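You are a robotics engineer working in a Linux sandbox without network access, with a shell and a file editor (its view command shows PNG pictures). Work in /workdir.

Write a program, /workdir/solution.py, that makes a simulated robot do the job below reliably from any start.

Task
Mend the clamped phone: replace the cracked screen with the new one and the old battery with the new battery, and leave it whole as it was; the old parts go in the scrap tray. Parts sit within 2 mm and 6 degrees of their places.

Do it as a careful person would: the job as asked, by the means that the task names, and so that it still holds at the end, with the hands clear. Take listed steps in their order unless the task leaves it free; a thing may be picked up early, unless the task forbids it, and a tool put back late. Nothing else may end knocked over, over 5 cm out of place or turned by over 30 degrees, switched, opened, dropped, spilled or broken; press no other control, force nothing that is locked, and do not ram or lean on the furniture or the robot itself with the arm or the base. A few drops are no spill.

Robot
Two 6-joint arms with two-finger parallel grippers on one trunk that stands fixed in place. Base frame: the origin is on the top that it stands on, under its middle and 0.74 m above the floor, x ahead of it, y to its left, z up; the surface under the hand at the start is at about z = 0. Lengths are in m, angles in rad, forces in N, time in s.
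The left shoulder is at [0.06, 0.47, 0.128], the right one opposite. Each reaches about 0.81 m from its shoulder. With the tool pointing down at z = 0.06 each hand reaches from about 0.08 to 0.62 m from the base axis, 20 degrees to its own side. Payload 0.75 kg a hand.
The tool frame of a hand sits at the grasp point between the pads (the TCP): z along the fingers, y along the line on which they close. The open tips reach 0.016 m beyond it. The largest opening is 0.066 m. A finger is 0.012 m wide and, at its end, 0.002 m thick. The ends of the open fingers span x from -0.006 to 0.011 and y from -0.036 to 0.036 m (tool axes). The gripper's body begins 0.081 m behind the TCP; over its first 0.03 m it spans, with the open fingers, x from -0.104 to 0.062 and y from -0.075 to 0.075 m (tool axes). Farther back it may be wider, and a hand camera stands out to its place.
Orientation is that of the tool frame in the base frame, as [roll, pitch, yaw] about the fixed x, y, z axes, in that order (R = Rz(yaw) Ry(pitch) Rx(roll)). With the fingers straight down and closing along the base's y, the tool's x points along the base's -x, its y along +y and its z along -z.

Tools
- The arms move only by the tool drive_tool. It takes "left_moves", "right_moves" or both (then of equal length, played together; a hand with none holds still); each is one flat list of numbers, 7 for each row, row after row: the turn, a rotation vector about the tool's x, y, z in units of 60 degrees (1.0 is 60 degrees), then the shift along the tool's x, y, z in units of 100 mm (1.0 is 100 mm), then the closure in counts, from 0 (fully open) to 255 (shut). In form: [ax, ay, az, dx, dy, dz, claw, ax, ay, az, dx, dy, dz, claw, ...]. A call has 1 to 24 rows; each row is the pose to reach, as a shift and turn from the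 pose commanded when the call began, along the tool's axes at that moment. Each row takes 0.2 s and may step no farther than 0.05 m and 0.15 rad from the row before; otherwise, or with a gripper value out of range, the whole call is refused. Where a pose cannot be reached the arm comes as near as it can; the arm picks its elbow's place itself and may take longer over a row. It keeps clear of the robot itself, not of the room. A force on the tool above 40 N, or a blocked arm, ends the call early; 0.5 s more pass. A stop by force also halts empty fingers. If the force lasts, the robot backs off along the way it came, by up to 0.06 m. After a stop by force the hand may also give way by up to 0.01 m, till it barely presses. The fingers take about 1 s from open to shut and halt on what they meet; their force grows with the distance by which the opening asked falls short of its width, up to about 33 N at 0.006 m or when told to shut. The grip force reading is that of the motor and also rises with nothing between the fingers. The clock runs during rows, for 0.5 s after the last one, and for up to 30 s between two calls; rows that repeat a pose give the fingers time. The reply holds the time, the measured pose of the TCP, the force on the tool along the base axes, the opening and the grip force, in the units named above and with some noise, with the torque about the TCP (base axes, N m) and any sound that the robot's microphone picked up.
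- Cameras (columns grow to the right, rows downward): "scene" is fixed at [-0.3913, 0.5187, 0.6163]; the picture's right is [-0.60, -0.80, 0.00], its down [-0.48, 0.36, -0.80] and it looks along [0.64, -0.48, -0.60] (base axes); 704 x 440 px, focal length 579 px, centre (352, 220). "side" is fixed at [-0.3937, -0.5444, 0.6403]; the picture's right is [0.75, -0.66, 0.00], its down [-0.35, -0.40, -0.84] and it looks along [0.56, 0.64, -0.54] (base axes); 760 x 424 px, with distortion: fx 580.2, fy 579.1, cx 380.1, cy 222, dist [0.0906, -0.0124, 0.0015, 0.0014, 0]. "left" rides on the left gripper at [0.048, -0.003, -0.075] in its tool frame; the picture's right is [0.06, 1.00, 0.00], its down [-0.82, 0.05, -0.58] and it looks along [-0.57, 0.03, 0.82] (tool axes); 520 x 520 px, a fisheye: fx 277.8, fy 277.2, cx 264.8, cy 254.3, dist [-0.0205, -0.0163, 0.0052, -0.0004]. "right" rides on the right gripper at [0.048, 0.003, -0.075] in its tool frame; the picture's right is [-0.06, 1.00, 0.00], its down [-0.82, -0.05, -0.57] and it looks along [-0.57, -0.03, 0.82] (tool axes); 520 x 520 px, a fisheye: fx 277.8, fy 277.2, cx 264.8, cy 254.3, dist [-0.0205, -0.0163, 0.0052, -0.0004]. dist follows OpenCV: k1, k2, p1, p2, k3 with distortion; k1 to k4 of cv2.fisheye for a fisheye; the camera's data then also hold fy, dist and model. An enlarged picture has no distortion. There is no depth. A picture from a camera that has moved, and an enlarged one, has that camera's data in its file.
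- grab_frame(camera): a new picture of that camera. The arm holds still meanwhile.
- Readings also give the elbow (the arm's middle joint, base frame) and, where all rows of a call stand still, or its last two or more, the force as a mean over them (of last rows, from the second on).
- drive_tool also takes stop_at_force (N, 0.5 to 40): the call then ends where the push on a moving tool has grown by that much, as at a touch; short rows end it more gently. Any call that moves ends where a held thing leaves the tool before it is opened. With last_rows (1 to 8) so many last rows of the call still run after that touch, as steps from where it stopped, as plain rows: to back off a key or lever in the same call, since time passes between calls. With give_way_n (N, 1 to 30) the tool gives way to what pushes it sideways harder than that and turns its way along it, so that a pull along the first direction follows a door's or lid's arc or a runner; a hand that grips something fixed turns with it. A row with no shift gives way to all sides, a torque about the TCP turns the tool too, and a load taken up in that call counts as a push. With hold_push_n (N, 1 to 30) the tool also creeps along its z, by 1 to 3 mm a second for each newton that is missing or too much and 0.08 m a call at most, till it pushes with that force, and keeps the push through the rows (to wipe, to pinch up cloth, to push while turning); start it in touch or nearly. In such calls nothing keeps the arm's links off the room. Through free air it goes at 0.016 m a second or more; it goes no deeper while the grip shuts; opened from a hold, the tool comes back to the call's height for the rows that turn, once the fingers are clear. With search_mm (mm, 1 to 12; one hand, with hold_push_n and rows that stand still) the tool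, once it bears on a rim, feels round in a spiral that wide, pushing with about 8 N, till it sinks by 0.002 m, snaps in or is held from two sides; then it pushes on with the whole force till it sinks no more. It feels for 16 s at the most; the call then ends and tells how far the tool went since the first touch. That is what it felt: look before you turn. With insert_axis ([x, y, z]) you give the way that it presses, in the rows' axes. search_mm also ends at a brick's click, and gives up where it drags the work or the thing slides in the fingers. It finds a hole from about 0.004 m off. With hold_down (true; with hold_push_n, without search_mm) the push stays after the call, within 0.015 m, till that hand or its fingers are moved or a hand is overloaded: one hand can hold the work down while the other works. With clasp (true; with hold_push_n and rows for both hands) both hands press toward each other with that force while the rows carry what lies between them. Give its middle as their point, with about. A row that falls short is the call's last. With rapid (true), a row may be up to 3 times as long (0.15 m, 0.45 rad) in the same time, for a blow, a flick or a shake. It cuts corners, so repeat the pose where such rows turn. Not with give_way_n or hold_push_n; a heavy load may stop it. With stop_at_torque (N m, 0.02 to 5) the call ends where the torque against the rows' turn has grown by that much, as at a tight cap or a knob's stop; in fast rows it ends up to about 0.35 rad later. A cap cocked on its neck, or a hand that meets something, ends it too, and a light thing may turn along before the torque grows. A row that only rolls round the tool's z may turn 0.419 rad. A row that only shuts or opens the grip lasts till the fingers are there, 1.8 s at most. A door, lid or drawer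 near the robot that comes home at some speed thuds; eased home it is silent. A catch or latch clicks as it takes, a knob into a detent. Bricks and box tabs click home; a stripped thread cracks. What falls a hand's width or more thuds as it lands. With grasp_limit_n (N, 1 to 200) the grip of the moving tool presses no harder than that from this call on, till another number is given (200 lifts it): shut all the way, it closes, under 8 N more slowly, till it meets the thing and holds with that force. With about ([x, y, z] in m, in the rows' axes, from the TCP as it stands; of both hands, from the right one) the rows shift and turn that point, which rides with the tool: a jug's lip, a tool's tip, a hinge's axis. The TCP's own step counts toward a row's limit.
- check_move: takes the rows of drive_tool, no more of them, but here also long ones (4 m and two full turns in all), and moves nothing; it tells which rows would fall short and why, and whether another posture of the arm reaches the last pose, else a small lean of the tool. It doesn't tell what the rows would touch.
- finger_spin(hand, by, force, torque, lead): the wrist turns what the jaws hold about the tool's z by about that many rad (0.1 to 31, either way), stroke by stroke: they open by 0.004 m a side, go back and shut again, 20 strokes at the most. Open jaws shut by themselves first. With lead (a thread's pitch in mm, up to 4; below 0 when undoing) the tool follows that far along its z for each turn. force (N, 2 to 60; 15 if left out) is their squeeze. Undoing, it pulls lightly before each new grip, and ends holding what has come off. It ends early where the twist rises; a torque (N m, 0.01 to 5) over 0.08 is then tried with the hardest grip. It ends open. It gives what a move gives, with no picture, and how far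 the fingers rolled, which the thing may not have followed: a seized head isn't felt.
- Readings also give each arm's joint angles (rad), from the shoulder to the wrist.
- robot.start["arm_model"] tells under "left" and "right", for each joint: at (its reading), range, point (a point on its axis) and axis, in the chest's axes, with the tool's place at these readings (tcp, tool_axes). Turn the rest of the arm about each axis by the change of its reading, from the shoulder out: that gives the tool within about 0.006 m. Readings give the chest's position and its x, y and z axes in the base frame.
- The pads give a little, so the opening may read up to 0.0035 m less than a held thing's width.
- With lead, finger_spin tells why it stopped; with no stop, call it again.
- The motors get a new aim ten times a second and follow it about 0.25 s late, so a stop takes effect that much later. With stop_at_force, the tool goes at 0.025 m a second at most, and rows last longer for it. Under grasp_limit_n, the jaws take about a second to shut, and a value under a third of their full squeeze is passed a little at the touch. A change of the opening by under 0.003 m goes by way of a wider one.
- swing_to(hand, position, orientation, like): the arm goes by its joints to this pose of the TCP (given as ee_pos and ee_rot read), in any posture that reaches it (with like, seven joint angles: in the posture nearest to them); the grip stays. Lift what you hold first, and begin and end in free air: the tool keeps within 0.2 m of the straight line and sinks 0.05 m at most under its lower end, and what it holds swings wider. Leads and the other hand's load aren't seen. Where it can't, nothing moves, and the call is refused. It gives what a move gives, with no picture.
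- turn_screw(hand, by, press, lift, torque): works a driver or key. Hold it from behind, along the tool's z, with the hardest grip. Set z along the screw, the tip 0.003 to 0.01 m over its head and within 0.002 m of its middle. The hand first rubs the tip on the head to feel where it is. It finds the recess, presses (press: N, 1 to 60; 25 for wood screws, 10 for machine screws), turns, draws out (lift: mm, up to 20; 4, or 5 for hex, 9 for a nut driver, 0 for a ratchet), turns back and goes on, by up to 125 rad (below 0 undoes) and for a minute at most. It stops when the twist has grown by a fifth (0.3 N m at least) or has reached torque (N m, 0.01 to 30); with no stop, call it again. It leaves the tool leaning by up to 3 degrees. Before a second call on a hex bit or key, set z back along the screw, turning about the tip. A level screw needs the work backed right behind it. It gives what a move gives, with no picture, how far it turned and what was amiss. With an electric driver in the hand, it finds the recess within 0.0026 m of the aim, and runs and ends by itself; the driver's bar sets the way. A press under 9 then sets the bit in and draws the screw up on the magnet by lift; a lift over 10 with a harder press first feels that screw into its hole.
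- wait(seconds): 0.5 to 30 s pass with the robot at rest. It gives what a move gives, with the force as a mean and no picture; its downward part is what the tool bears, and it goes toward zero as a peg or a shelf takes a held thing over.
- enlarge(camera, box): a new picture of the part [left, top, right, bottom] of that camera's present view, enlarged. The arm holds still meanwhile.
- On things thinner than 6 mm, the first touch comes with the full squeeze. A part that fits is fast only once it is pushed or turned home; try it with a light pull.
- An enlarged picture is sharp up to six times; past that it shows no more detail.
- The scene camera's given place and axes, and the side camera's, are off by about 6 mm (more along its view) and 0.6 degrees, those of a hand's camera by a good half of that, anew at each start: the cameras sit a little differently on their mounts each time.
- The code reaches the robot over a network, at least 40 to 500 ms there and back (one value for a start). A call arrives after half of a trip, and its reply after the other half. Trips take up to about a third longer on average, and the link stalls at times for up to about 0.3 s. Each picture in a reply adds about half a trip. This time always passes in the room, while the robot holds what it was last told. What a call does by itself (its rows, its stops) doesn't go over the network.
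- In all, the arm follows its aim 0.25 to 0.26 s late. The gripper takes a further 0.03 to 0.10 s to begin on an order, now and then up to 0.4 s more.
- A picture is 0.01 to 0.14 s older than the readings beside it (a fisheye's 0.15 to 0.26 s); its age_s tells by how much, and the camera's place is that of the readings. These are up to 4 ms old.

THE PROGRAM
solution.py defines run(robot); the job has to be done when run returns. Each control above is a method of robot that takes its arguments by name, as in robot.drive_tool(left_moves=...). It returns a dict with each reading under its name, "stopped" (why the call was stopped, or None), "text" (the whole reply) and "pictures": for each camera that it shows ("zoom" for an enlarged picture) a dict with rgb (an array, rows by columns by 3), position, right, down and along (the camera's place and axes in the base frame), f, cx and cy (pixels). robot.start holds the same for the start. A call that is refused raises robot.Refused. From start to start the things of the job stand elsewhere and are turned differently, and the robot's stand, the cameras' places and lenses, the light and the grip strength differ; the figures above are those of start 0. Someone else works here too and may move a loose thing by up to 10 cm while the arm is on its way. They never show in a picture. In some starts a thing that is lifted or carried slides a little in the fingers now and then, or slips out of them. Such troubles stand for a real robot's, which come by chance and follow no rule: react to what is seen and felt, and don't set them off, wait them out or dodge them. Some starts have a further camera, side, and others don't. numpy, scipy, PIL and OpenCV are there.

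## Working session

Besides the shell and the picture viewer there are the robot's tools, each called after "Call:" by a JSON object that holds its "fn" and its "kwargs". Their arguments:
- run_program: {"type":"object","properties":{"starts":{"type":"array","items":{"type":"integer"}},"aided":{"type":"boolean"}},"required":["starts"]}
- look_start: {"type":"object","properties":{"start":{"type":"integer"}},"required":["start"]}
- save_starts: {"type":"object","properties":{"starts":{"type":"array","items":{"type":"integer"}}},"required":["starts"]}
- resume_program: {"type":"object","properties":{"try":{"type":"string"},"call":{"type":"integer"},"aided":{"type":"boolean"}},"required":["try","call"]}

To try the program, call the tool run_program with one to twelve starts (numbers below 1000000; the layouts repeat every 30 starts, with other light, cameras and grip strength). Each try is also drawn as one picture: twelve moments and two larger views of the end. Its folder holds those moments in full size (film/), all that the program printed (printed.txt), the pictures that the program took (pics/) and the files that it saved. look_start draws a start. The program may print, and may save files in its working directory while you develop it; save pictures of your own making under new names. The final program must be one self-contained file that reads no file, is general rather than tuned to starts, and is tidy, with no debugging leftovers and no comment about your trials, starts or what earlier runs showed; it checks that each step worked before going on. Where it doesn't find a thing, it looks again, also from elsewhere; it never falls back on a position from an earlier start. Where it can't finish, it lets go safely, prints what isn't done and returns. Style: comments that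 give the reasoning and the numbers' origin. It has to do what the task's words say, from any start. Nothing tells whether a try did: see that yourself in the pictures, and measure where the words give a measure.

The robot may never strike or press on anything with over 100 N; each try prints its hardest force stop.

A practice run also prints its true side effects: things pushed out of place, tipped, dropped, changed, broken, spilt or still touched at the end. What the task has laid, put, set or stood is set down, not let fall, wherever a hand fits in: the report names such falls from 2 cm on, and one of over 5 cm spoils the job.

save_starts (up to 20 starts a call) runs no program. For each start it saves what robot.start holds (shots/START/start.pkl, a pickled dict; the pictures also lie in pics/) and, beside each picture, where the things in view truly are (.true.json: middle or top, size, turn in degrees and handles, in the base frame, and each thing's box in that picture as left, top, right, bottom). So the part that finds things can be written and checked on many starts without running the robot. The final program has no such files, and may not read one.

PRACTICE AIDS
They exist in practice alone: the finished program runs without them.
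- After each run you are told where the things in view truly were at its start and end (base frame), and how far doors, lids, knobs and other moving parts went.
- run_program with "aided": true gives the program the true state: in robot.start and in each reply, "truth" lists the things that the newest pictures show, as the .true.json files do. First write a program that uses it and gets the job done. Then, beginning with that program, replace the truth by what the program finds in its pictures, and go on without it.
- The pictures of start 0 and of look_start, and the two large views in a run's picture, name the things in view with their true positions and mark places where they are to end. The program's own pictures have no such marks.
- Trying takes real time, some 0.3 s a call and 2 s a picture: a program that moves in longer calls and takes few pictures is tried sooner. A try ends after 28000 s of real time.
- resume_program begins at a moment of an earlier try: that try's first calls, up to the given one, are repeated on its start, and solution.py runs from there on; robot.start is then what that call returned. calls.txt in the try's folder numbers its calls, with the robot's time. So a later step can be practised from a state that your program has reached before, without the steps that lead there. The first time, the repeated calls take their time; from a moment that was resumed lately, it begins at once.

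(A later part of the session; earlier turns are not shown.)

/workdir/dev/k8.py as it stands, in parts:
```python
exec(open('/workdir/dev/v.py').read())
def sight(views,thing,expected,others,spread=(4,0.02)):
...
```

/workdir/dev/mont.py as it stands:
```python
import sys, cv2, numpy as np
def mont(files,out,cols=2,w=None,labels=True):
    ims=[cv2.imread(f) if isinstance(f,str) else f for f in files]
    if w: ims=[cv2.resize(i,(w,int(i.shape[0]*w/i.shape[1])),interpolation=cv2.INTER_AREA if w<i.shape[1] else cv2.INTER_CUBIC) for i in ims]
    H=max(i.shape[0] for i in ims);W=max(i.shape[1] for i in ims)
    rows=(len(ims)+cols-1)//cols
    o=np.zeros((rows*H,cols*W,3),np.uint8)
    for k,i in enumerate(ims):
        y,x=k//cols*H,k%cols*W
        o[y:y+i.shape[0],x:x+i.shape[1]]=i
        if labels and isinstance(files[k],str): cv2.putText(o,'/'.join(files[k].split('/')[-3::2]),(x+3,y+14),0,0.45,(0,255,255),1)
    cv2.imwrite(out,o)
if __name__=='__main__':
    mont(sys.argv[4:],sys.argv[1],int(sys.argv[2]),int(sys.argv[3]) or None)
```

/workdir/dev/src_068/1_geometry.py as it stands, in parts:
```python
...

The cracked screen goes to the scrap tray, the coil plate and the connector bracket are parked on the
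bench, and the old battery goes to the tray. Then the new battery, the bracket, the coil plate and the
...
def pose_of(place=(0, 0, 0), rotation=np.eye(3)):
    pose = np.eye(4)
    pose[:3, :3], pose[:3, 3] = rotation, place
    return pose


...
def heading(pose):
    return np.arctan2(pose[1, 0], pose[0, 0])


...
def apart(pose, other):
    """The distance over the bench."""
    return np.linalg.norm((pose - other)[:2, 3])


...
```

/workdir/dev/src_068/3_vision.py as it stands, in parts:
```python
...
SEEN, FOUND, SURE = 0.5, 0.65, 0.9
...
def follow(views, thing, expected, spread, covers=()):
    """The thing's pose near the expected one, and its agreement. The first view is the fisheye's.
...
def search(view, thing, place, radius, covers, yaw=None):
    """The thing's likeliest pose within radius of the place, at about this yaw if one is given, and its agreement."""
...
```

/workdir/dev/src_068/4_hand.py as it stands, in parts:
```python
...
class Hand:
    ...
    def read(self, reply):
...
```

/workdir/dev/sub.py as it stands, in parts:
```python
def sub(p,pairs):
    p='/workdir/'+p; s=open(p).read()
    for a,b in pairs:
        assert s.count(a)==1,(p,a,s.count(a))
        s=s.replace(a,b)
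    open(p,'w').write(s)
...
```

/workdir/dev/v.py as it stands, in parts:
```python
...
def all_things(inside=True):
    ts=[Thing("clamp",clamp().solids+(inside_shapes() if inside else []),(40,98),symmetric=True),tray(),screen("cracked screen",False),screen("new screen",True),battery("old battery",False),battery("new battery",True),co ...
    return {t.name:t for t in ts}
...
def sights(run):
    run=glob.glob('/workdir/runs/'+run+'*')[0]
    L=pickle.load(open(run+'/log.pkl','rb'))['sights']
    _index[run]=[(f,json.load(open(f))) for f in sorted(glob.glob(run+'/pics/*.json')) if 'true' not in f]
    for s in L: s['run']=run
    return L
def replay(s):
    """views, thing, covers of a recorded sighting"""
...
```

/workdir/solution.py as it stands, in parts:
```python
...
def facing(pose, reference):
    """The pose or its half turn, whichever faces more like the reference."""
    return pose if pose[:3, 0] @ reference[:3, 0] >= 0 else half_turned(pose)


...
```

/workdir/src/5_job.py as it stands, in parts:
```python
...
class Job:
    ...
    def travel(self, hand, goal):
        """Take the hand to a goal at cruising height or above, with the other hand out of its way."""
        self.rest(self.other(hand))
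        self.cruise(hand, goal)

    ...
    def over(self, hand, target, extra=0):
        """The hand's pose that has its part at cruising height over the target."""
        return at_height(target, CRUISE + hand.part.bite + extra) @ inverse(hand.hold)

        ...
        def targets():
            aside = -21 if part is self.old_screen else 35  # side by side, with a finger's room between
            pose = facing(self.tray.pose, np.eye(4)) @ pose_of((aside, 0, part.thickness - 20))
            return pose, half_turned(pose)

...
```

```bash
cd /workdir; cat > dev/k9.py <<'EOF'
exec(open('/workdir/dev/v.py').read())
import os
def sight(views,thing,expected,others,spread=(4,0.02)):
    pose,score=follow(views,thing,expected,spread,others)
    if score<FOUND:
        guess,sure=search(views[0],thing,expected[:3,3],40,others,heading(expected))
        if sure>FOUND: pose,score=follow(views,thing,guess,(2,0.02),others)
    return pose,score
runs=sorted(glob.glob('/workdir/runs/056_*')+glob.glob('/workdir/runs/060_*')+glob.glob('/workdir/runs/067_*'))[int(sys.argv[1])::2]
P=((0,0,0),(0,-15,0),(0,15,0),(0,25,-8),(0,-25,8),(15,0,0))
for r in runs:
    L=sights(os.path.basename(r)); done=set()
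    for a,b in zip(L,L[1:]):
        if a['name']=='scrap tray' and a['kind']=='follow' and b['name'] in('cracked screen','old battery') and b['kind']=='follow' and b['call']>a['call'] and b['pose'][2,3]>35 and b['name'] not in done:
            done.add(b['name'])
            va,t,ca=replay(a); vb,part,cb=replay(b); part.pose=b['pose']; cb=[c for c in cb if c.name!='scrap tray']+[part]
            ref,s0=sight(vb[:1],t,a['pose'],cb); out=[]
            for v,c in ((va,ca),(vb[:1],cb)):
                row=[]
                for d in P:
                    p,s=sight(v,t,pose_of(d)@ref,c); row.append('%2.0f'%apart(p,ref) if s>FOUND else ' L')
                out.append(' '.join(row))
            print(os.path.basename(r)[4:],b['name'][:3],'back %.2f over %.2f diff'%(a['score'],s0),(ref-a['pose'])[:3,3].round(),'| back',out[0],'| over',out[1],flush=True)
EOF
(timeout 500 python3 dev/k9.py 0 > /tmp/a0.txt 2>&1 &  timeout 500 python3 dev/k9.py 1 > /tmp/a1.txt 2>&1; wait); sort -k2,2 -k1,1 /tmp/a0.txt /tmp/a1.txt
```

```text
start111 cra back 0.96 over 1.00 diff [ 2. -3.  0.] | back  1  1  1  1  L  1 | over  0  1  0  0  0  0
start112 cra back 0.95 over 1.00 diff [-0.  0. -1.] | back  0  0  0  0  0  1 | over  0  1  2  0 20  0
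start113 cra back 0.95 over 0.97 diff [-1.  2. -0.] | back  2  2  2  2  2  2 | over  0  0  0  0  0  0
start114 cra back 0.92 over 0.98 diff [-1. -0.  0.] | back  1  1  1  1  L  1 | over  0  0  0  0  0  0
start115 cra back 0.94 over 0.98 diff [ 0.  0. -0.] | back  0  1  2  0  1  0 | over  0  2  5  L 19  0
start116 cra back 0.91 over 1.00 diff [-1.  0. -1.] | back  1  1  1  1  L  1 | over  0  1  1  0  0  0
start117 cra back 0.86 over 0.95 diff [-1.  1. -1.] | back  1  1  3  1  9  1 | over  0  0  0  0  L  0
start118 cra back 0.72 over 1.00 diff [ 2. -6.  2.] | back  2  2  2  2  L  1 | over  1  1  1  L  1  1
start69 cra back 0.95 over 1.00 diff [ 1. -0.  1.] | back  1  1  1  1  1  1 | over  0  0  0  0  0  0
start70 cra back 0.95 over 1.00 diff [-0.  1. -0.] | back  1  1  3  L  L  1 | over  0  1  0  0  0  0
start72 cra back 0.94 over 1.00 diff [-0. -0. -0.] | back  0  0  0  0  L  0 | over  0  1  0  0  0  0
start75 cra back 0.97 over 0.98 diff [ 1.  1. -0.] | back  1  1  2  1  L  1 | over  0  0  0  0  L  0
start79 cra back 0.95 over 0.97 diff [2. 0. 1.] | back  2  2  2  2  L  2 | over  0  0  0  0  0  0
start80 cra back 0.86 over 0.96 diff [-2.  2. -2.] | back  2  6 10 24 16  2 | over  0  0  0  0  L  1
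start81 cra back 0.95 over 0.98 diff [ 1.  1. -0.] | back  2  2  3  2  2  2 | over  0  0  0  0  0  0
start82 cra back 0.82 over 1.00 diff [-1. -3.  0.] | back  1  1  1  1  1  1 | over  0  1  0  0  0  0
start83 cra back 0.96 over 1.00 diff [-1.  1. -1.] | back  1  2  3 22  2  2 | over  0  1  1  0 19  0
start84 cra back 0.95 over 0.98 diff [ 0. -1.  1.] | back  1  1  1  1  1  1 | over  0  0  0  0  0  0
start85 cra back 0.97 over 0.97 diff [ 0.  2. -1.] | back  2  2  2  2  8  2 | over  0  0  0  0  L  0
start86 cra back 0.94 over 1.00 diff [-0.  0. -0.] | back  1  1  1  1  1  1 | over  0  0  0  0  0  0
start87 cra back 0.77 over 0.94 diff [-1. -2. -0.] | back  1  1  3  1  1  1 | over  0  2  0  0  0  0
start88 cra back 0.91 over 1.00 diff [ 1. -1.  0.] | back  1  1  1  1  1  1 | over  0  1  0  L  L  0
start89 cra back 0.75 over 1.00 diff [-1. -0. -3.] | back  1  1  1  1  L  1 | over  0  1  0  L  0  0
start90 cra back 0.95 over 0.98 diff [-1.  1. -1.] | back  1  2  2  1  L  2 | over  0  0  0  0  L  0
start91 cra back 0.91 over 1.00 diff [ 2. -1.  1.] | back  3  2  3  3  L  2 | over  0  1  1 12  L  0
start92 cra back 0.91 over 1.00 diff [ 0. -1.  0.] | back  1  1  1  1  L  1 | over  0  1  0  0 19  0
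start93 cra back 0.97 over 1.00 diff [-1.  0. -0.] | back  1  1  1 20  1  1 | over  0  1  1  0  L  0
start94 cra back 1.00 over 0.30 diff [-6.  3.  4.] | back  5 15 19 22 26  7 | over  L 51  L  L  L  L
start95 cra back 0.78 over 1.00 diff [ 1. -2.  0.] | back  1  1  1  1  1  1 | over  0  1  2  0 19  0
start96 cra back 0.96 over 1.00 diff [-0. -1. -0.] | back  1  6  1  1  1  1 | over  0  1  1 16 19  0
start97 cra back 0.91 over 1.00 diff [1. 0. 1.] | back  1  1  1  1  1  1 | over  0  2  0  0  0  0
start98 cra back 0.99 over 0.98 diff [-2.  1. -1.] | back  2  2  3 22  4  2 | over  0  0  0  0  0  0
start111 old back 0.88 over 0.95 diff [ 1.  2. -1.] | back  3  3  2  3  3  3 | over  0  0  0  0  0  0
start114 old back 0.95 over 1.00 diff [-0.  0. -0.] | back  0  0  3  0  0  0 | over  0  2  1  L  L  0
start115 old back 1.00 over 1.00 diff [-0.  1. -1.] | back  1  1  2 25  1  1 | over  0  3  2  L 19  0
start117 old back 0.95 over 1.00 diff [-1.  1. -1.] | back  1  1  3 22  1  1 | over  0  1  1 25  L  1
start118 old back 0.94 over 0.98 diff [ 1. -0.  0.] | back  1  1  1  1  1  1 | over  0  2  1  L  L  0
start69 old back 0.96 over 1.00 diff [1. 0. 1.] | back  1  3  1  1  1  1 | over  0  1  2  L  L  0
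start70 old back 0.92 over 1.00 diff [-0.  2. -0.] | back  2  2  2  2  2  2 | over  0  1  1  L  L  0
start72 old back 0.96 over 1.00 diff [-0. -0. -0.] | back  0  3  0 22  L  0 | over  0  1  2  L 19  0
start75 old back 0.96 over 1.00 diff [1. 1. 0.] | back  1  1  2  1  1  1 | over  0  1  2  L  L  0
start79 old back 0.89 over 0.98 diff [1. 2. 1.] | back  2  2  3  2  2  2 | over  0  2  0  0  0  0
start80 old back 0.91 over 0.98 diff [-3.  0. -2.] | back  3  3  4 24  3  3 | over  0  4  3  L 20  0
start81 old back 0.95 over 1.00 diff [ 1.  1. -0.] | back  2  2  3 22  2  2 | over  0  1  1  L 17  1
start82 old back 0.96 over 1.00 diff [-1.  0. -1.] | back  1  1  3  1  1  1 | over  0  1  1  L  L  1
start83 old back 0.98 over 1.00 diff [-1.  0. -0.] | back  1  1  3  1  1  1 | over  0  2  2  L 19  1
start84 old back 0.95 over 1.00 diff [-0. -0.  0.] | back  0  0  4  0  0  1 | over  0  2  2  L  L  0
start85 old back 0.96 over 0.95 diff [ 0.  2. -1.] | back  2  2  1 21  2  2 | over  0  2  0  0  0  0
start86 old back 0.99 over 1.00 diff [-0.  1. -0.] | back  1  1  2  1  1  1 | over  0  1  2  L 19  0
start87 old back 0.98 over 0.98 diff [-2. -0. -1.] | back  2  3  2  2  2  2 | over  0  2  2  L  L  0
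start88 old back 0.97 over 1.00 diff [ 1. -1.  1.] | back  1  3  1  1  1  1 | over  0  2  2  L 19  0
start89 old back 0.99 over 1.00 diff [ 1. -0. -0.] | back  1  1  1 22  1  1 | over  0  2  2  L 19  0
start90 old back 0.95 over 1.00 diff [-1.  1. -1.] | back  1  1  3  1  L  1 | over  0  1  1  L  0  0
start91 old back 0.99 over 1.00 diff [ 2. -1.  1.] | back  2  4  2  2  2  2 | over  0  2  2  L 19  0
start92 old back 0.96 over 1.00 diff [ 0. -0.  0.] | back  0  0  3  0  L  0 | over  0  2  2  L  L  0
start93 old back 0.92 over 0.98 diff [-2.  1. -0.] | back  2  2  3 22  2  2 | over  0  2  2  L 20  1
start94 old back 0.79 over 0.95 diff [ 3.  0. -1.] | back  3  3  3  1  L  1 | over  0  0  0  0  0  0
start95 old back 0.96 over 1.00 diff [1. 0. 0.] | back  1  1  2  1  L  1 | over  0  2  2  L 19  0
start96 old back 0.96 over 1.00 diff [-0. -0. -0.] | back  0  4  0 22  0  0 | over  0  1  2  L 19  1
start97 old back 0.95 over 1.00 diff [ 1. -0.  0.] | back  1  3  1  1  L  1 | over  0  1  2  L  L  1
start98 old back 0.96 over 1.00 diff [-2.  1. -0.] | back  2  2  3 22  2  2 | over  0  1  2  L 20  0
```

```bash
cd /workdir; cmp solution.py dev/plain_068.py && echo same; cat src/*.py | cmp - solution.py && echo src_same; wc -l src/*.py; grep -n "def scrap" -A 90 src/5_job.py
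```

```text
same
src_same
  125 src/1_geometry.py
  370 src/2_shapes.py
  286 src/3_vision.py
  299 src/4_hand.py
  605 src/5_job.py
 1685 total
508:    def scrap(self, part):
509-        def targets():
510-            aside = -21 if part is self.old_screen else 35  # side by side, with a finger's room between
511-            pose = facing(self.tray.pose, np.eye(4)) @ pose_of((aside, 0, part.thickness - 20))
512-            return pose, half_turned(pose)
513-
514-        self.find(self.tray, self.right)
515-        self.find(part, self.right)
516-        if not self.in_tray(part):
517-            hand, target = self.fetch(part, targets())
518-            # From 55 mm farther back the camera sees the tray's near corners past the part.
519-            self.travel(hand, self.over(hand, target, 3) @ pose_of((55, 0, 0)))
520-            self.sight(hand, self.tray, (4, 0.02), FOUND)
521-            try:
522-                self.set_down(hand, facing(targets()[0], target))
523-                if not self.in_tray(part):
524-                    raise Trouble(f"the {part.name} is not inside the tray")
525-            except Trouble:
526-                self.tray.lost = part.lost = True  # the part hid much of the tray, so both may be misjudged
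527-                raise
528-
529-    def check_tray(self):
530-        old_parts = self.old_battery, self.old_screen  # the upper one first
531-        for part in old_parts:
532-            self.scrap(part)
533-        self.go_to_look(self.right, self.tray.pose[:3, 3] + (30, 0, 80))
534-        for thing in (self.tray, *old_parts):
535-            self.sight(self.right, thing, (4, 0.04))
536-        if not all(map(self.in_tray, old_parts)):
537-            raise Trouble("an old part is no longer inside the tray")
538-
539-    def park(self, part, bound_for=()):
540-        """Lay the part on the bare bench, where a hand can get it that reaches one of the poses it is bound for."""
541-        self.find(part, self.right)
542-        spot = self.free_spot(part, bound_for)
543-        targets = spot, half_turned(spot)
544-        hand, grasp = self.approach(part, targets)
545-        self.grip(hand, part, grasp)
546-        self.set_down(hand, self.lift(hand, targets))
547-
548-    def install(self, part):
549-        def is_home():
550-            if part.clicks:
551-                return self.ear.snapped and self.off_seat(part) < 2.5
552-            return self.off_seat(part) < 1.5
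553-
554-        self.find(part, self.left)
555-        if not is_home():
556-            self.lay_in(part)
557-        if not is_home():
558-            silence = " and has not clicked" * (part.clicks and not self.ear.snapped)
559-            raise Trouble(f"the {part.name} lies {self.off_seat(part):.1f} mm off its place{silence}")
560-        self.take_as_seated(part)
561-
562-    def recover(self):
563-        """After a trouble: put back what is still held, free the fingers, lift them and get the bearings back."""
564-        self.troubles += 1
565-        for hand in self.hands:
566-            hand.relax()
567-            if hand.part:
568-                part = hand.part
569-                self.cruise(hand, at_height(hand.taken_at, CRUISE))
570-                hand.glide(raised(hand.taken_at, 2), stride=8)
571-                self.let_go(hand)
572-                part.lost = True
573-            elif hand.tip[2, 3] < CRUISE - 3:
574-                hand.open_to(hand.opening + 6)
575-                hand.glide(at_height(hand.tip, CRUISE + 8), stride=8)
576-            hand.open_to(FULL_OPENING)
577-        for hand in self.hands:
578-            if hand.astray:
579-                self.take_bearings(hand)
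580-
581-
582-def attempt(robot, job, step):
583-    """Try a step till it works, twelve times at most; gives whether it did."""
584-    for _ in range(12):
585-        try:
586-            step()
587-            return True
588-        except (Trouble, robot.Refused) as trouble:
589-            print(f"Trying again: {trouble}.")
590-        for _ in range(3):
591-            try:
592-                job.recover()
593-                break
594-            except (Trouble, robot.Refused) as trouble:
595-                print(f"While clearing up: {trouble}.")
596-    return False
597-
598-
```

```bash
cd /workdir; sed -n 1,330p src/5_job.py
```

```text
# --------------------------------------------------------------------------------------------- job

CRUISE = 42  # the fingertips' height on the way: 13 mm over the phone, yet no long fall for a part that slips
LEAST_ROOM = 5  # between the gripper and the robot's own body; the arm strays from its command by about that much
AT_EASE = 15  # a strain that leaves some 20 mm both to the robot's body and to the end of the arm's reach
DETOUR = 20  # the strain from which on it is better to lay a part on the bench and take it anew
RESTS = {"right": (280, -340, 180), "left": (280, 340, 180)}  # each out of the other hand's way
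# Close looks at a place, as ahead of it, aside and height; they differ by 20 degrees or so in their line of sight.
CLOSE_LOOKS = [(30, 0, 110), (0, 50, 140), (60, -50, 140), (-20, -30, 110)]
# From 200 mm up a camera sees a strip of bench 220 mm deep and 600 mm wide; these strips overlap.
LOOKOUTS = {"right": [(280, -90, 200), (400, -60, 200), (170, -190, 200)],
            "left": [(300, 210, 200), (190, 190, 200), (410, 210, 200), (90, 210, 200), (190, 20, 200)]}
# After each trouble all looks are taken from a little elsewhere; never lower or farther out, where the leaflet is.
SHIFTS = [(0, 0, 0), (0, 25, 15), (-15, -25, 5), (-25, 0, 30), (0, -20, 25)]


class Job:
    def __init__(self, robot):
        self.ear = Ear()
        self.right, self.left = self.hands = Hand(robot, "right", self.ear), Hand(robot, "left", self.ear)
        self.clamp, self.tray = clamp(), tray()
        self.close_looks, self.troubles = cycle(CLOSE_LOOKS), 0
        self.old_screen, self.new_screen = screen("cracked screen", False), screen("new screen", True)
        self.old_battery, self.new_battery = battery("old battery", False), battery("new battery", True)
        self.coil, self.bracket = coil(), bracket()
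        self.parts = [self.old_screen, self.new_screen, self.old_battery, self.new_battery, self.coil, self.bracket]

    def steps(self):
        return [
            ("find the phone, the tray and the spares", self.survey),
            ("scrap the cracked screen", lambda: self.scrap(self.old_screen)),
            ("look inside the phone", self.look_inside),
            ("take out the coil plate", lambda: self.park(self.coil)),
            ("take out the bracket", lambda: self.park(self.bracket)),
            ("scrap the old battery", lambda: self.scrap(self.old_battery)),
            ("put in the new battery", lambda: self.install(self.new_battery)),
            ("put back the bracket", lambda: self.install(self.bracket)),
            ("put back the coil plate", lambda: self.install(self.coil)),
            ("put on the new screen", lambda: self.install(self.new_screen)),
            ("see that the old parts are still in the tray", self.check_tray),
        ]

    # ----------------------------------------------------------------------------------- moving

    def travel(self, hand, goal):
        """Take the hand to a goal at cruising height or above, with the other hand out of its way."""
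        self.rest(self.other(hand))
        self.cruise(hand, goal)

    def nearer(self, pose):
        return min(self.hands, key=lambda hand: hand.reach(pose[:3, 3]))

    def other(self, hand):
        return self.left if hand is self.right else self.right

    def clamp_x(self):
        """How far out the clamp stands, or the least that it can; the leaflet's foot is 210 mm or more behind it."""
        return 190 if self.clamp.pose is None else self.clamp.pose[0, 3]

    def go_to_look(self, hand, place, aside=0.0):
        self.travel(hand, hand.viewpoint(np.add(place, SHIFTS[self.troubles % len(SHIFTS)]), aside))

    def view_from(self, hand, place, aside=0.0):
        self.go_to_look(hand, place, aside)
        return self.look(hand)[0]

    def rest(self, hand):
        goal = pose_of(RESTS[hand.side], OUTWARD)
        if apart(hand.tip, goal) > 30:
            self.cruise(hand, goal)

    def cruise(self, hand, goal):
        goal = hand.within_reach(goal)
        if hand.tip[2, 3] < CRUISE - 3:
            hand.glide(at_height(hand.tip, CRUISE))
        line = np.linspace(hand.tip, goal, 9)[1:-1]
        if abs(hand.yaw_to(goal)) > 0.5 or min(map(hand.room, line)) < LEAST_ROOM:
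            # Turning, the gripper sweeps 130 mm around it. That is clear of the robot's mast from
            # x = 190 on, and of whatever stands behind the boards up to 60 mm beyond the clamp.
            place = (hand.tip + goal)[:3, 3] / 2
            place[0] = np.clip(place[0], 190, self.clamp_x() + 60)
            joints = hand.chain.backward(pose_of(place, hand.tip[:3, :3]), hand.joints + hand.errors)
            for roll in (hand.joints[5], hand.joints_for(goal)[5]):
                joints[5] = roll + hand.errors[5]
                hand.glide(hand.chain.forward(joints)[0])
        hand.glide(goal)

    def steer(self, hand, part, goal, half, tolerance):
        """Go to a goal that depends on what is seen, till a look from there confirms it."""
        for _ in range(5):
            hand.settle(goal(), half, np.array(tolerance))
            self.sight(hand, part)
            if (part.fixed or part is hand.part) and not hand.has_bearings():  # such a goal hangs on the clamp
                raise Trouble(f"the {hand.side} hand has lost its bearings on the clamp")
            if hand.is_at(goal(), half, 1.3 * np.array(tolerance)):
                return
        part.lost = not part.fixed
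        raise Trouble(f"the hand would not line up with the {part.name}")

    # ----------------------------------------------------------------------------------- seeing

    def others(self, thing):
        return [other for other in (self.clamp, self.tray, *self.parts) if other is not thing and not other.lost]

    def look(self, hand, focus=None):
        """Take pictures; where they show the clamp, put the hand's readings right by it."""
        if hand.part:
            hand.part.pose = hand.tip @ hand.hold
        views = hand.look(focus.corners(14) if focus else None)
        if self.clamp.fixed and apart(hand.tip, self.clamp.pose) < 80 + hand.tip[2, 3] / 2:
            self.check_bearings(hand, views)
        if hand.part:
            hand.part.pose = hand.tip @ hand.hold
        return views

    def check_bearings(self, hand, views):
        expected, others = self.clamp.pose, self.others(self.clamp)
        seen, score = follow(views, self.clamp, expected, (0.5, 0.005) if hand.has_bearings() else (2, 0.015), others)
        # The fit may have caught on a neighbouring edge. A wider one tells, unless a held screen hides too much.
        if score < SURE and hand.part not in (self.old_screen, self.new_screen):
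            other, better = follow(views, self.clamp, expected, (6, 0.05), others)
            if better > max(FOUND, score + 0.1):
                seen, score = other, better
        hand.astray = score < SEEN + 0.05  # a wrong correction is worse than none
        if not hand.astray:
            hand.correct(expected @ inverse(seen), views)

    def take_bearings(self, hand):
        """Put the hand's readings right from a view of all of the clamp, however far off they are."""
        hand.correct(self.clamp.pose @ inverse(self.clamp_from(hand)), [])

    def sight(self, hand, thing, spread=(3, 0.02), least=SEEN):
        """Measure a thing that is about where it is believed to be; under the least agreement it is lost."""
        views, others = self.look(hand, thing), self.others(thing)
        if thing.fixed:
            return
        if thing is hand.part:
            if not hand.grasp.square:
                return
            spread = (0.5, 3, 1.5, 0.04, 0.02, 0.01)  # it can slide and swing between the pads, but no more
        pose, score = follow(views, thing, thing.pose, spread, others)
        # Far from the clamp, the hand's own place may be 20 mm off, but not its heading.
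        if score < FOUND and thing is not hand.part:
            guess, sure = search(views[0], thing, thing.pose[:3, 3], 40, others, heading(thing.pose))
            if sure > FOUND:
                pose, score = follow(views, thing, guess, (2, 0.02), others)
        thing.lost = score < least
        if thing.lost:
            raise Trouble(f"the {thing.name} is not where it was")
        thing.pose = pose
        if thing is hand.part:
            hand.hold = inverse(hand.tip) @ pose

    def find(self, thing, hand):
        """Search for a lost thing: from close by if it has been seen before, then from every lookout."""
        if thing.lost and thing.pose is not None:
            self.search_near(thing, thing.pose)
        for each in (hand, self.other(hand)):
            for place in LOOKOUTS[each.side]:
                if thing.lost:
                    view = self.view_from(each, place)
                    middle = np.r_[view.pose[:2, 3] + (30, 0), thing.top]
                    pose, score = search(view, thing, middle, 240, self.others(thing))
                    if score > SURE and thing.pose is None:
                        thing.pose, thing.lost = pose, False
                    elif score > FOUND:  # from one side, a picture on the leaflet can pass for the thing
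                        self.search_near(thing, pose)
        if thing.lost:
            raise Trouble(f"the {thing.name} is nowhere to be seen")

    def search_near(self, thing, pose):
        """Look around a pose from three sides, and from others next time, since reflections hide edges."""
        hand, last = self.nearer(pose), pose[:2, 3]
        views = [self.view_from(hand, (np.clip(last[0], 60, self.clamp_x() + 100) + ahead, last[1] + aside, height))
                 for ahead, aside, height in islice(self.close_looks, 3)]
        heights = [thing.top] + [17, 28] * isinstance(thing, Part)  # it may lean on the phone or lie on it
        pose, score = search_jointly(views, thing, last, 130, heights, self.others(thing))
        # Three views count for more than one; but the bracket is so small and plain that chance matches much of it.
        if score > (0.8 if thing is self.bracket else (SEEN + FOUND) / 2):
            thing.pose, thing.lost = pose, False

    def survey(self):
        for hand in self.hands:  # an arm may begin stretched straight
            hand.swing(hand.command_for(hand.joints_for(hand.viewpoint(hand.tip[:3, 3])), STILL))
        for hand in self.hands:
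            places = iter(LOOKOUTS[hand.side])
            while not hand.find_fingers():
                place = next(places, None)
                if place is None:
                    raise Trouble(f"the {hand.side} camera doesn't show its fingers")
                self.go_to_look(hand, place)
        if not self.clamp.fixed:
            self.clamp.lost = True
            self.find(self.clamp, self.right)
            self.square_up(self.left)
            self.take_bearings(self.right)
            self.clamp.fixed, self.clamp.shapes = True, self.clamp.solids  # from now on the screen is a part of its own
            self.take_as_seated(self.old_screen)
        self.find(self.tray, self.right)
        self.find(self.new_battery, self.left)
        self.find(self.new_screen, self.left)

    def take_as_seated(self, part):
        part.pose, part.fixed, part.lost = self.clamp.pose @ part.seat, True, False
        self.ear.snapped = False

    def clamp_from(self, hand, aside=0.0):
        """The clamp's pose as this hand, unaware of its errors, sees it from 130 mm up."""
        place = self.clamp.pose[:3, 3] * (1, 1, 0)
        self.go_to_look(hand, place + (28, 0, 130), aside)
        pose, score = search(hand.look()[0], self.clamp, place, 60, self.others(self.clamp))
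        if score < FOUND:
            raise Trouble(f"the {hand.side} hand doesn't see the clamp")
        return facing(pose, self.clamp.pose)

    def square_up(self, hand):
        """Fix the clamp's pose on the bench; from here on it is the mark that both hands go by.

        The camera's heading is read several degrees off, but the hand's path is read truly; so the
        clamp's heading comes from one move of the hand, as read and as seen against the clamp.
        """
        poses, read = [], []
        for aside in (45, -45):
            poses.append(self.clamp_from(hand, aside))
            read.append(hand.tip[:3, 3])
        if np.linalg.norm(offset(*poses)[3:]) > 0.04:  # the joints' play turns the camera by half of that at most
            raise Trouble("two looks at the clamp disagree")
        seen = [carry(inverse(pose), place) for pose, place in zip(poses, read)]
        angles = [np.arctan2(*(last - first)[1::-1]) for first, last in (read, seen)]
        rotation = turn((angles[0] - angles[1]) * UP)
        self.clamp.pose = at_height(pose_of(np.mean(read, axis=0) - rotation @ np.mean(seen, axis=0), rotation), 0)
        hand.correct(self.clamp.pose @ inverse(poses[-1]), [])

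    def look_inside(self):
        """Tell the open phone's ends apart."""
        hand, inside = self.nearer(self.clamp.pose), Thing("inside", inside_shapes())
        view = self.view_from(hand, self.clamp.pose[:3, 3] + (35, 0, 70))
        ways = self.clamp.pose, half_turned(self.clamp.pose)
        scores = [agreement([view], inside, pose) for pose in ways]
        if max(scores) < min(scores) + 0.2:
            raise Trouble("the phone's inside doesn't show which end is which")
        self.clamp.pose = ways[np.argmax(scores)]
        self.clamp.shapes += inside.shapes
        for part in (self.coil, self.bracket, self.old_battery):
            self.take_as_seated(part)

    def free_spot(self, part, bound_for):
        """A pose on the bench where part and fingers meet nothing else, and from where it can go on to these poses."""
        half, cell = (240, 240), 4
        extent = np.max([abs(shape.points[:, :2]).max(axis=0) for shape in part.shapes], axis=0)
        footprint = np.ones(2 * ((extent + (17, 10)) // cell).astype(int)[::-1] + 1, np.uint8)  # with the fingers
        grasps = [grasp.pose for grasp in part.square_grasps() if grasp.pose[1, 3] == 0]

        def least_strain(hand, poses):
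            return min((self.strain(hand, pose @ grasp) for pose, grasp in product(poses, grasps)), default=0)

        giver = self.nearer(part.pose)
        hands = [giver] if least_strain(giver, bound_for) < DETOUR else self.hands
        for back, aside in ((20, 0), (110, 0), (60, 130), (60, -130)):
            view = self.view_from(giver, self.clamp.pose[:3, 3] + (-back, aside, 200))
            plan, seen = view.plan(self.clamp.pose, half, cell)
            # Shade changes the bench's colour by a tenth; a board is lighter by a third.
            bare = seen & (abs(plan / np.median(plan[seen], axis=0) - 1).max(axis=2) < 0.17)
            fits = cv2.erode(bare.astype(np.uint8), footprint, borderValue=0)
            room = cell * cv2.distanceTransform(fits, cv2.DIST_L2, 5)
            best = np.inf, None
            for place, spare in zip(grid(half, cell)[::3, ::3].reshape(-1, 3), room[::3, ::3].ravel()):
                if spare > 0:
                    spot = self.clamp.pose @ pose_of(place + part.thickness * UP)
                    cost = max(least_strain(hand, [spot]) for hand in hands)
                    cost += max(0, 190 - np.linalg.norm(spot[:2, 3])) / 15  # nearer, the mast rules out some grasps
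                    best = min(best, (cost + apart(spot, part.pose) / 50 - min(spare, 20) / 5, spot), key=cost_of)
            if best[0] < 20:
                return best[1]
        raise Trouble(f"the bench has no room for the {part.name}")

    # --------------------------------------------------------------------------------- handling

    def strain(self, hand, pose):
        """What it costs the hand to stand at the pose: a long reach, a twisted wrist, the mast close by."""
        try:
            joints = hand.joints_for(pose)
        except Trouble:
            return np.inf
        reach, roll = hand.reach(pose[:3, 3]), abs(joints[5])
        room = hand.room(hand.chain.forward(joints)[0])  # the robot keeps clear of itself by its readings
        if room < LEAST_ROOM:
            return np.inf
        stretch = max(0, 0.78 - hand.bend(joints))  # under 0.6 the elbow's friction makes fine steps scatter
        return reach / 100 + 60 * stretch + roll + 100 * max(0, roll - 2.85) + max(0, 25 - room)

    def choose_grasp(self, part, targets):
        """The hand and the grasp that serve best both where the part lies and at one of the targets."""
        options = []
        for grasp in part.grasps():
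            depth = part.free_depth(grasp, self.others(part))
            cost = (np.linalg.norm(grasp.pose[:2, 3]) / 4 + (0 if grasp.square else DETOUR + grasp.rise / 3)
                    + 3 * (part.bite - depth) + 20 * (depth < FIRM_DEPTH) + 20 * sum(map(grasp.is_like, part.failed)))
            options += [(cost, hand, grasp) for hand in self.hands]
        best = np.inf, None, None
        for cost, hand, grasp in sorted(options, key=cost_of):
            if cost < best[0]:
                cost += self.strain(hand, part.pose @ grasp.pose)
                if grasp.square:
                    cost += min(self.strain(hand, target @ grasp.pose) for target in targets)
                best = min(best, (cost, hand, grasp), key=cost_of)
        if best[1] is None:
            self.shove(part)
            part.lost = not part.fixed
            raise Trouble(f"no hand could take the {part.name} where it lay")
        return best[1:]

    def approach(self, part, targets):
        """Bring an open hand over the part; gives the hand and the grasp that are best after a close look."""
        for looks, spread in enumerate(((4, 0.04), (2, 0.02), (2, 0.02))):
            hand, grasp = self.choose_grasp(part, targets)
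            goal = at_height(part.pose @ grasp.pose, max(CRUISE, part.pose[2, 3] + 25))
            if looks and hand.is_at(goal, (20, 20), 15) and abs(hand.opening - grasp.opening) < 1.5:
                break
            part.lost = not part.fixed  # till it is seen there
            self.travel(hand, goal)
            hand.open_to(grasp.opening)
            self.sight(hand, part, spread)
        return hand, grasp

    def choose_shove(self, part):
        """The shortest push after which a hand grips the part at ease: the hand, its first pose and the shift."""
        for shift, starts, grips in part.shoves(self.others(part)):
```

```bash
cd /workdir; sed -n 330,510p src/5_job.py; sed -n 596,605p src/5_job.py; cat dev/build.sh
```

```text
        for shift, starts, grips in part.shoves(self.others(part)):
            if any(self.strain(*pair) < AT_EASE for pair in product(self.hands, grips)):
                options = [(10 * tilt(start) + max(self.strain(hand, pose_of(share * shift) @ start)
                                                   for share in np.linspace(0, 1.1, 5)), hand, start)
                           for hand, start in product(self.hands, starts)]
                cost, hand, start = min(options, key=cost_of)
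                if cost < np.inf:
                    return hand, start, shift
        return None

    def shove(self, part):
        """Push a part clear of the clamp or the robot's mast, if there is a way to; gives whether it was done."""
        choice = part.pose[2, 3] < 20 and self.choose_shove(part)  # on the phone it would meet the other parts
        if not choice:
            return False
        hand, start, _ = choice
        self.travel(hand, at_height(start, CRUISE))
        self.sight(hand, part)
        hand, start, shift = self.choose_shove(part) or choice  # after this close look, another may be better
        self.travel(hand, at_height(start, CRUISE))
        hand.open_to(0)
        part.lost, part.failed = True, []
        hand.glide(raised(start, 8), stride=8)
        hand.touch_down(start, (2, 5), (2, 2, 1))
        hand.glide(pose_of(shift + 6 * unit(shift)) @ start, stride=3)  # the first 6 mm close the gap
        hand.glide(raised(pose_of(shift) @ start, 8), stride=4)
        return True

    def straddle(self, hand, part, grasp):
        """Lower the open fingers around the part."""
        def goal(height):
            return part.pose @ grasp.pose @ pose_of(-height * UP)

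        tips = grasp.width / 2, 5
        hand.glide(goal(grasp.rise + 8))
        self.sight(hand, part)
        self.steer(hand, part, lambda: goal(grasp.rise + 3), tips, (0.7, 1.2, 1.0))
        if not part.fixed:
            part.failed.append(grasp)  # till it has worked
        for _ in range(2):
            hand.touch_down(goal(-part.bite), tips, (1.5, 2, 0.6))
            self.sight(hand, part)
            depth = offset(hand.tip, goal(0))[2]
            if abs(depth - part.bite) < 0.7:
                break
        # The camera tells depth least well: tips that stand on the part's ground may seem 1.5 mm short of it.
        # A slanting hand lands on one finger, and if it bears down it sinks as that finger closes its 3 mm.
        gain = np.clip(part.bite - depth, 0, 3 * abs(goal(0)[2, 1]))
        if not 2.2 - gain < depth < part.bite + 0.9:
            part.lost = len(part.failed) > 2  # a label on something else can look like a small part
            raise Trouble(f"the fingertips are {depth:.1f} mm down the sides of the {part.name}")
        if gain > 0.6:
            hand.push(2)

    def grip(self, hand, part, grasp):
        """Close the fingers on the part and draw it out from under whatever overhangs it."""
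        depth = part.free_depth(grasp, self.others(part))
        # Down to -4 mm the way is clear enough for a gentle try.
        if (depth < 1.5 or any(map(grasp.is_like, part.failed))) and self.shove(part) or depth < -4:
            part.lost = True
            raise Trouble(f"the fingers had no room beside the {part.name}")
        self.straddle(hand, part, grasp)
        way_out, part.fixed = part.way_out(self.others(part)), False
        hand.open_to(0)
        if not -4 < hand.opening - grasp.width < 1 + grasp.rise / 2:  # the pads give by up to 3.5 mm
            part.lost = True
            raise Trouble(f"the fingers closed to {hand.opening:.1f} mm on the {part.name}")
        if grasp.square:  # the pads have centred the part and turned it square to themselves
            miss = offset(part.pose @ grasp.pose, hand.tip) * (1, 0, 1, 1, 1, 0)
            hand.hold = nudged(np.eye(4), miss) @ inverse(grasp.pose)
        else:  # it is carried as if it lay level on its lowest corner
            hand.hold = inverse(hand.tip) @ at_height(level(part.pose), part.corners()[:, 2].min())
        hand.part, hand.grasp, hand.taken_at = part, grasp, pose_of(way_out) @ hand.tip
        if way_out.any():
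            hand.glide(raised(hand.taken_at, 1), stride=2)

    def lift(self, hand, targets):
        """Raise what the hand has gripped and level it; gives the target that the hand reaches best."""
        part = hand.part
        hand.glide(self.over(hand, level(hand.tip @ hand.hold), 3), stride=3)
        if hand.tip[2, 3] < CRUISE - 8:
            raise Trouble(f"the {part.name} does not come up")
        part.failed = []
        self.sight(hand, part)
        return min(targets, key=lambda target: self.strain(hand, target @ inverse(hand.hold)))

    def over(self, hand, target, extra=0):
        """The hand's pose that has its part at cruising height over the target."""
        return at_height(target, CRUISE + hand.part.bite + extra) @ inverse(hand.hold)

    def fetch(self, part, targets):
        """Pick the part up squarely, so that it can be laid at one of the targets; gives the hand and that target."""
        hand, grasp = self.approach(part, targets)
        if not grasp.square:  # it lies awkwardly, or the hand that reaches it doesn't reach the targets well
            self.park(part, targets)
            hand, grasp = self.approach(part, targets)
        if not grasp.square:
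            raise Trouble(f"the {part.name} can't be taken squarely")
        self.grip(hand, part, grasp)
        return hand, self.lift(hand, targets)

    def let_go(self, hand):
        """Open the fingers where they are and draw them up."""
        part, hand.part = hand.part, None
        part.pose, part.lost = hand.tip @ hand.hold, not hand.grasp.square
        hand.open_to(hand.grasp.opening if hand.grasp.square else FULL_OPENING)
        hand.glide(at_height(hand.tip, CRUISE + 8), stride=8)

    def set_down(self, hand, target):
        part = hand.part
        self.travel(hand, self.over(hand, target))
        self.sight(hand, part, least=0)  # over something dark it may show badly, and a few mm don't matter here
        hand.glide(raised(target, 6) @ inverse(hand.hold), stride=8)
        hand.touch_down(raised(target, -0.5) @ inverse(hand.hold), part.half, (3, 3, 3))
        if (hand.tip @ hand.hold - target)[2, 3] > 10:
            raise Trouble(f"the {part.name} has come down on something else")
        self.let_go(hand)
        if part.lost:
            self.find(part, hand)
        else:
            self.sight(hand, part)

    def lay_in(self, part):
        """Bring the part to its seat in the phone."""
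        seat = self.clamp.pose @ part.seat
        hand, seat = self.fetch(part, (seat, half_turned(seat)) if part.symmetric else (seat,))

        def goal(height):
            return raised(seat, height) @ inverse(hand.hold)

        # From right above, a held screen hides the clamp; so the hand takes its bearings from beside it.
        for aside in (40, 0) if part is self.new_screen else (0,):
            self.travel(hand, pose_of((-aside, 0, 0)) @ self.over(hand, seat))
            self.sight(hand, part)
        self.steer(hand, part, lambda: goal(part.hover + 3), part.half, (1.5, 1.5, 2.5))
        self.steer(hand, part, lambda: goal(part.hover), part.half, (0.5, 0.5, 1.2))
        # Any move may land a mm or two aside, so the last one is checked too. The fingers open while
        # they still bear down, as that keeps the part between its guides.
        for _ in range(4):
            hand.step(goal(0))
            if self.ear.snapped or hand.is_at(goal(0), part.half, (0.9, 0.9, 2.5)):
                hand.push(3)
                if self.ear.snapped or hand.is_at(goal(0), part.half, (1.1, 1.1, 2.5)):
                    break
        self.let_go(hand)
        self.sight(hand, part)
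        if part.clicks and not self.ear.snapped and self.off_seat(part) < 2.5:
            self.press(hand, part)

    def press(self, hand, part):
        """Press the part with the shut fingertips, harder step by step, till its catch takes."""
        top = pose_of(part.pose[:3, 3], hand.tip[:3, :3])
        hand.open_to(0)
        self.look(hand, part)
        hand.glide(raised(top, 3), stride=8)
        hand.touch_down(top, (2, 5), (2, 2, 1))
        for force in (4, 8, 12, 16):
            if not self.ear.snapped:
                hand.push(force)
        hand.relax()
        hand.glide(at_height(hand.tip, CRUISE + 8), stride=8)
        hand.open_to(hand.grasp.opening)
        self.sight(hand, part)

    # ------------------------------------------------------------------------------------ steps
    # Each step begins from whatever an earlier attempt has left, and ends by checking its result.

    def in_tray(self, part):
        """Whether all of the part is inside the tray's rim and below it."""
        corners = carry(inverse(self.tray.pose), part.corners())
        return np.all(abs(corners[:, :2]) < self.tray.half + 3) and corners[:, 2].mean() < 0

    def off_seat(self, part):
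        """How far the part's worst corner is from its place in the phone."""
        seat = self.clamp.pose @ part.seat
        corners = carry(inverse(facing(seat, part.pose) if part.symmetric else seat), part.corners())
        return np.linalg.norm(corners - carry(inverse(part.pose), part.corners()), axis=1).max()

    def scrap(self, part):
        def targets():
            aside = -21 if part is self.old_screen else 35  # side by side, with a finger's room between
    return False


def run(robot):
    job = Job(robot)
    steps = job.steps()
    while steps and attempt(robot, job, steps[0][1]):
        steps.pop(0)
    attempt(robot, job, lambda: [job.rest(hand) for hand in job.hands])
    print("Not done: " + "; ".join(name for name, _ in steps) + "." if steps else "The phone is mended.")
#!/bin/sh
# build.sh            -> the final solution.py
# build.sh 'OPT dict' [extra.py] -> solution.py with dev hooks
cd /workdir; cat src/*.py > solution.py
if [ -n "$1" ]; then cat dev/hooks.py >> solution.py; echo "OPT = dict($1)" >> solution.py; [ -n "$2" ] && cat "$2" >> solution.py; fi
python3 -c "compile(open('solution.py').read(),'solution.py','exec')"
```

```bash
cd /workdir; grep -n "^SEEN\|^FOUND\|^SURE\|SEEN, " src/*.py; cat dev/k9.py; cat dev/sub.py
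```

```text
src/3_vision.py:8:SEEN, FOUND, SURE = 0.5, 0.65, 0.9
exec(open('/workdir/dev/v.py').read())
import os
def sight(views,thing,expected,others,spread=(4,0.02)):
    pose,score=follow(views,thing,expected,spread,others)
    if score<FOUND:
        guess,sure=search(views[0],thing,expected[:3,3],40,others,heading(expected))
        if sure>FOUND: pose,score=follow(views,thing,guess,(2,0.02),others)
    return pose,score
runs=sorted(glob.glob('/workdir/runs/056_*')+glob.glob('/workdir/runs/060_*')+glob.glob('/workdir/runs/067_*'))[int(sys.argv[1])::2]
P=((0,0,0),(0,-15,0),(0,15,0),(0,25,-8),(0,-25,8),(15,0,0))
for r in runs:
    L=sights(os.path.basename(r)); done=set()
    for a,b in zip(L,L[1:]):
        if a['name']=='scrap tray' and a['kind']=='follow' and b['name'] in('cracked screen','old battery') and b['kind']=='follow' and b['call']>a['call'] and b['pose'][2,3]>35 and b['name'] not in done:
            done.add(b['name'])
            va,t,ca=replay(a); vb,part,cb=replay(b); part.pose=b['pose']; cb=[c for c in cb if c.name!='scrap tray']+[part]
            ref,s0=sight(vb[:1],t,a['pose'],cb); out=[]
            for v,c in ((va,ca),(vb[:1],cb)):
                row=[]
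                for d in P:
                    p,s=sight(v,t,pose_of(d)@ref,c); row.append('%2.0f'%apart(p,ref) if s>FOUND else ' L')
                out.append(' '.join(row))
            print(os.path.basename(r)[4:],b['name'][:3],'back %.2f over %.2f diff'%(a['score'],s0),(ref-a['pose'])[:3,3].round(),'| back',out[0],'| over',out[1],flush=True)
def sub(p,pairs):
    p='/workdir/'+p; s=open(p).read()
    for a,b in pairs:
        assert s.count(a)==1,(p,a,s.count(a))
        s=s.replace(a,b)
    open(p,'w').write(s)
def between(p,a,b,new):
    p='/workdir/'+p; s=open(p).read()
    i=s.index(a); j=s.index(b,i+1) if b else len(s)
    open(p,'w').write(s[:i]+new+s[j:])
```

```bash
cd /workdir; python3 - <<'E'
exec(open('/workdir/dev/sub.py').read())
sub('src/5_job.py',[("""            # From 55 mm farther back the camera sees the tray's near corners past the part.
            self.travel(hand, self.over(hand, target, 3) @ pose_of((55, 0, 0)))
            self.sight(hand, self.tray, (4, 0.02), FOUND)
""","""            # From 55 mm farther back the camera sees the tray's near corners past the part, but tells their
            # distance poorly; a second look, from right above, settles that.
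            for back in (55, 0):
                self.travel(hand, self.over(hand, facing(targets()[0], target), 3) @ pose_of((back, 0, 0)))
                self.sight(hand, self.tray, (4, 0.02), FOUND)
""")])
E
dev/build.sh; awk 'length>120' solution.py; diff solution.py dev/plain_068.py; cp solution.py dev/plain_069.py; cp -r src dev/src_069
```

```text
1598,1602c1598,1600
<             # From 55 mm farther back the camera sees the tray's near corners past the part, but tells their
<             # distance poorly; a second look, from right above, settles that.
<             for back in (55, 0):
<                 self.travel(hand, self.over(hand, facing(targets()[0], target), 3) @ pose_of((back, 0, 0)))
<                 self.sight(hand, self.tray, (4, 0.02), FOUND)
---
>             # From 55 mm farther back the camera sees the tray's near corners past the part.
>             self.travel(hand, self.over(hand, target, 3) @ pose_of((55, 0, 0)))
>             self.sight(hand, self.tray, (4, 0.02), FOUND)
```

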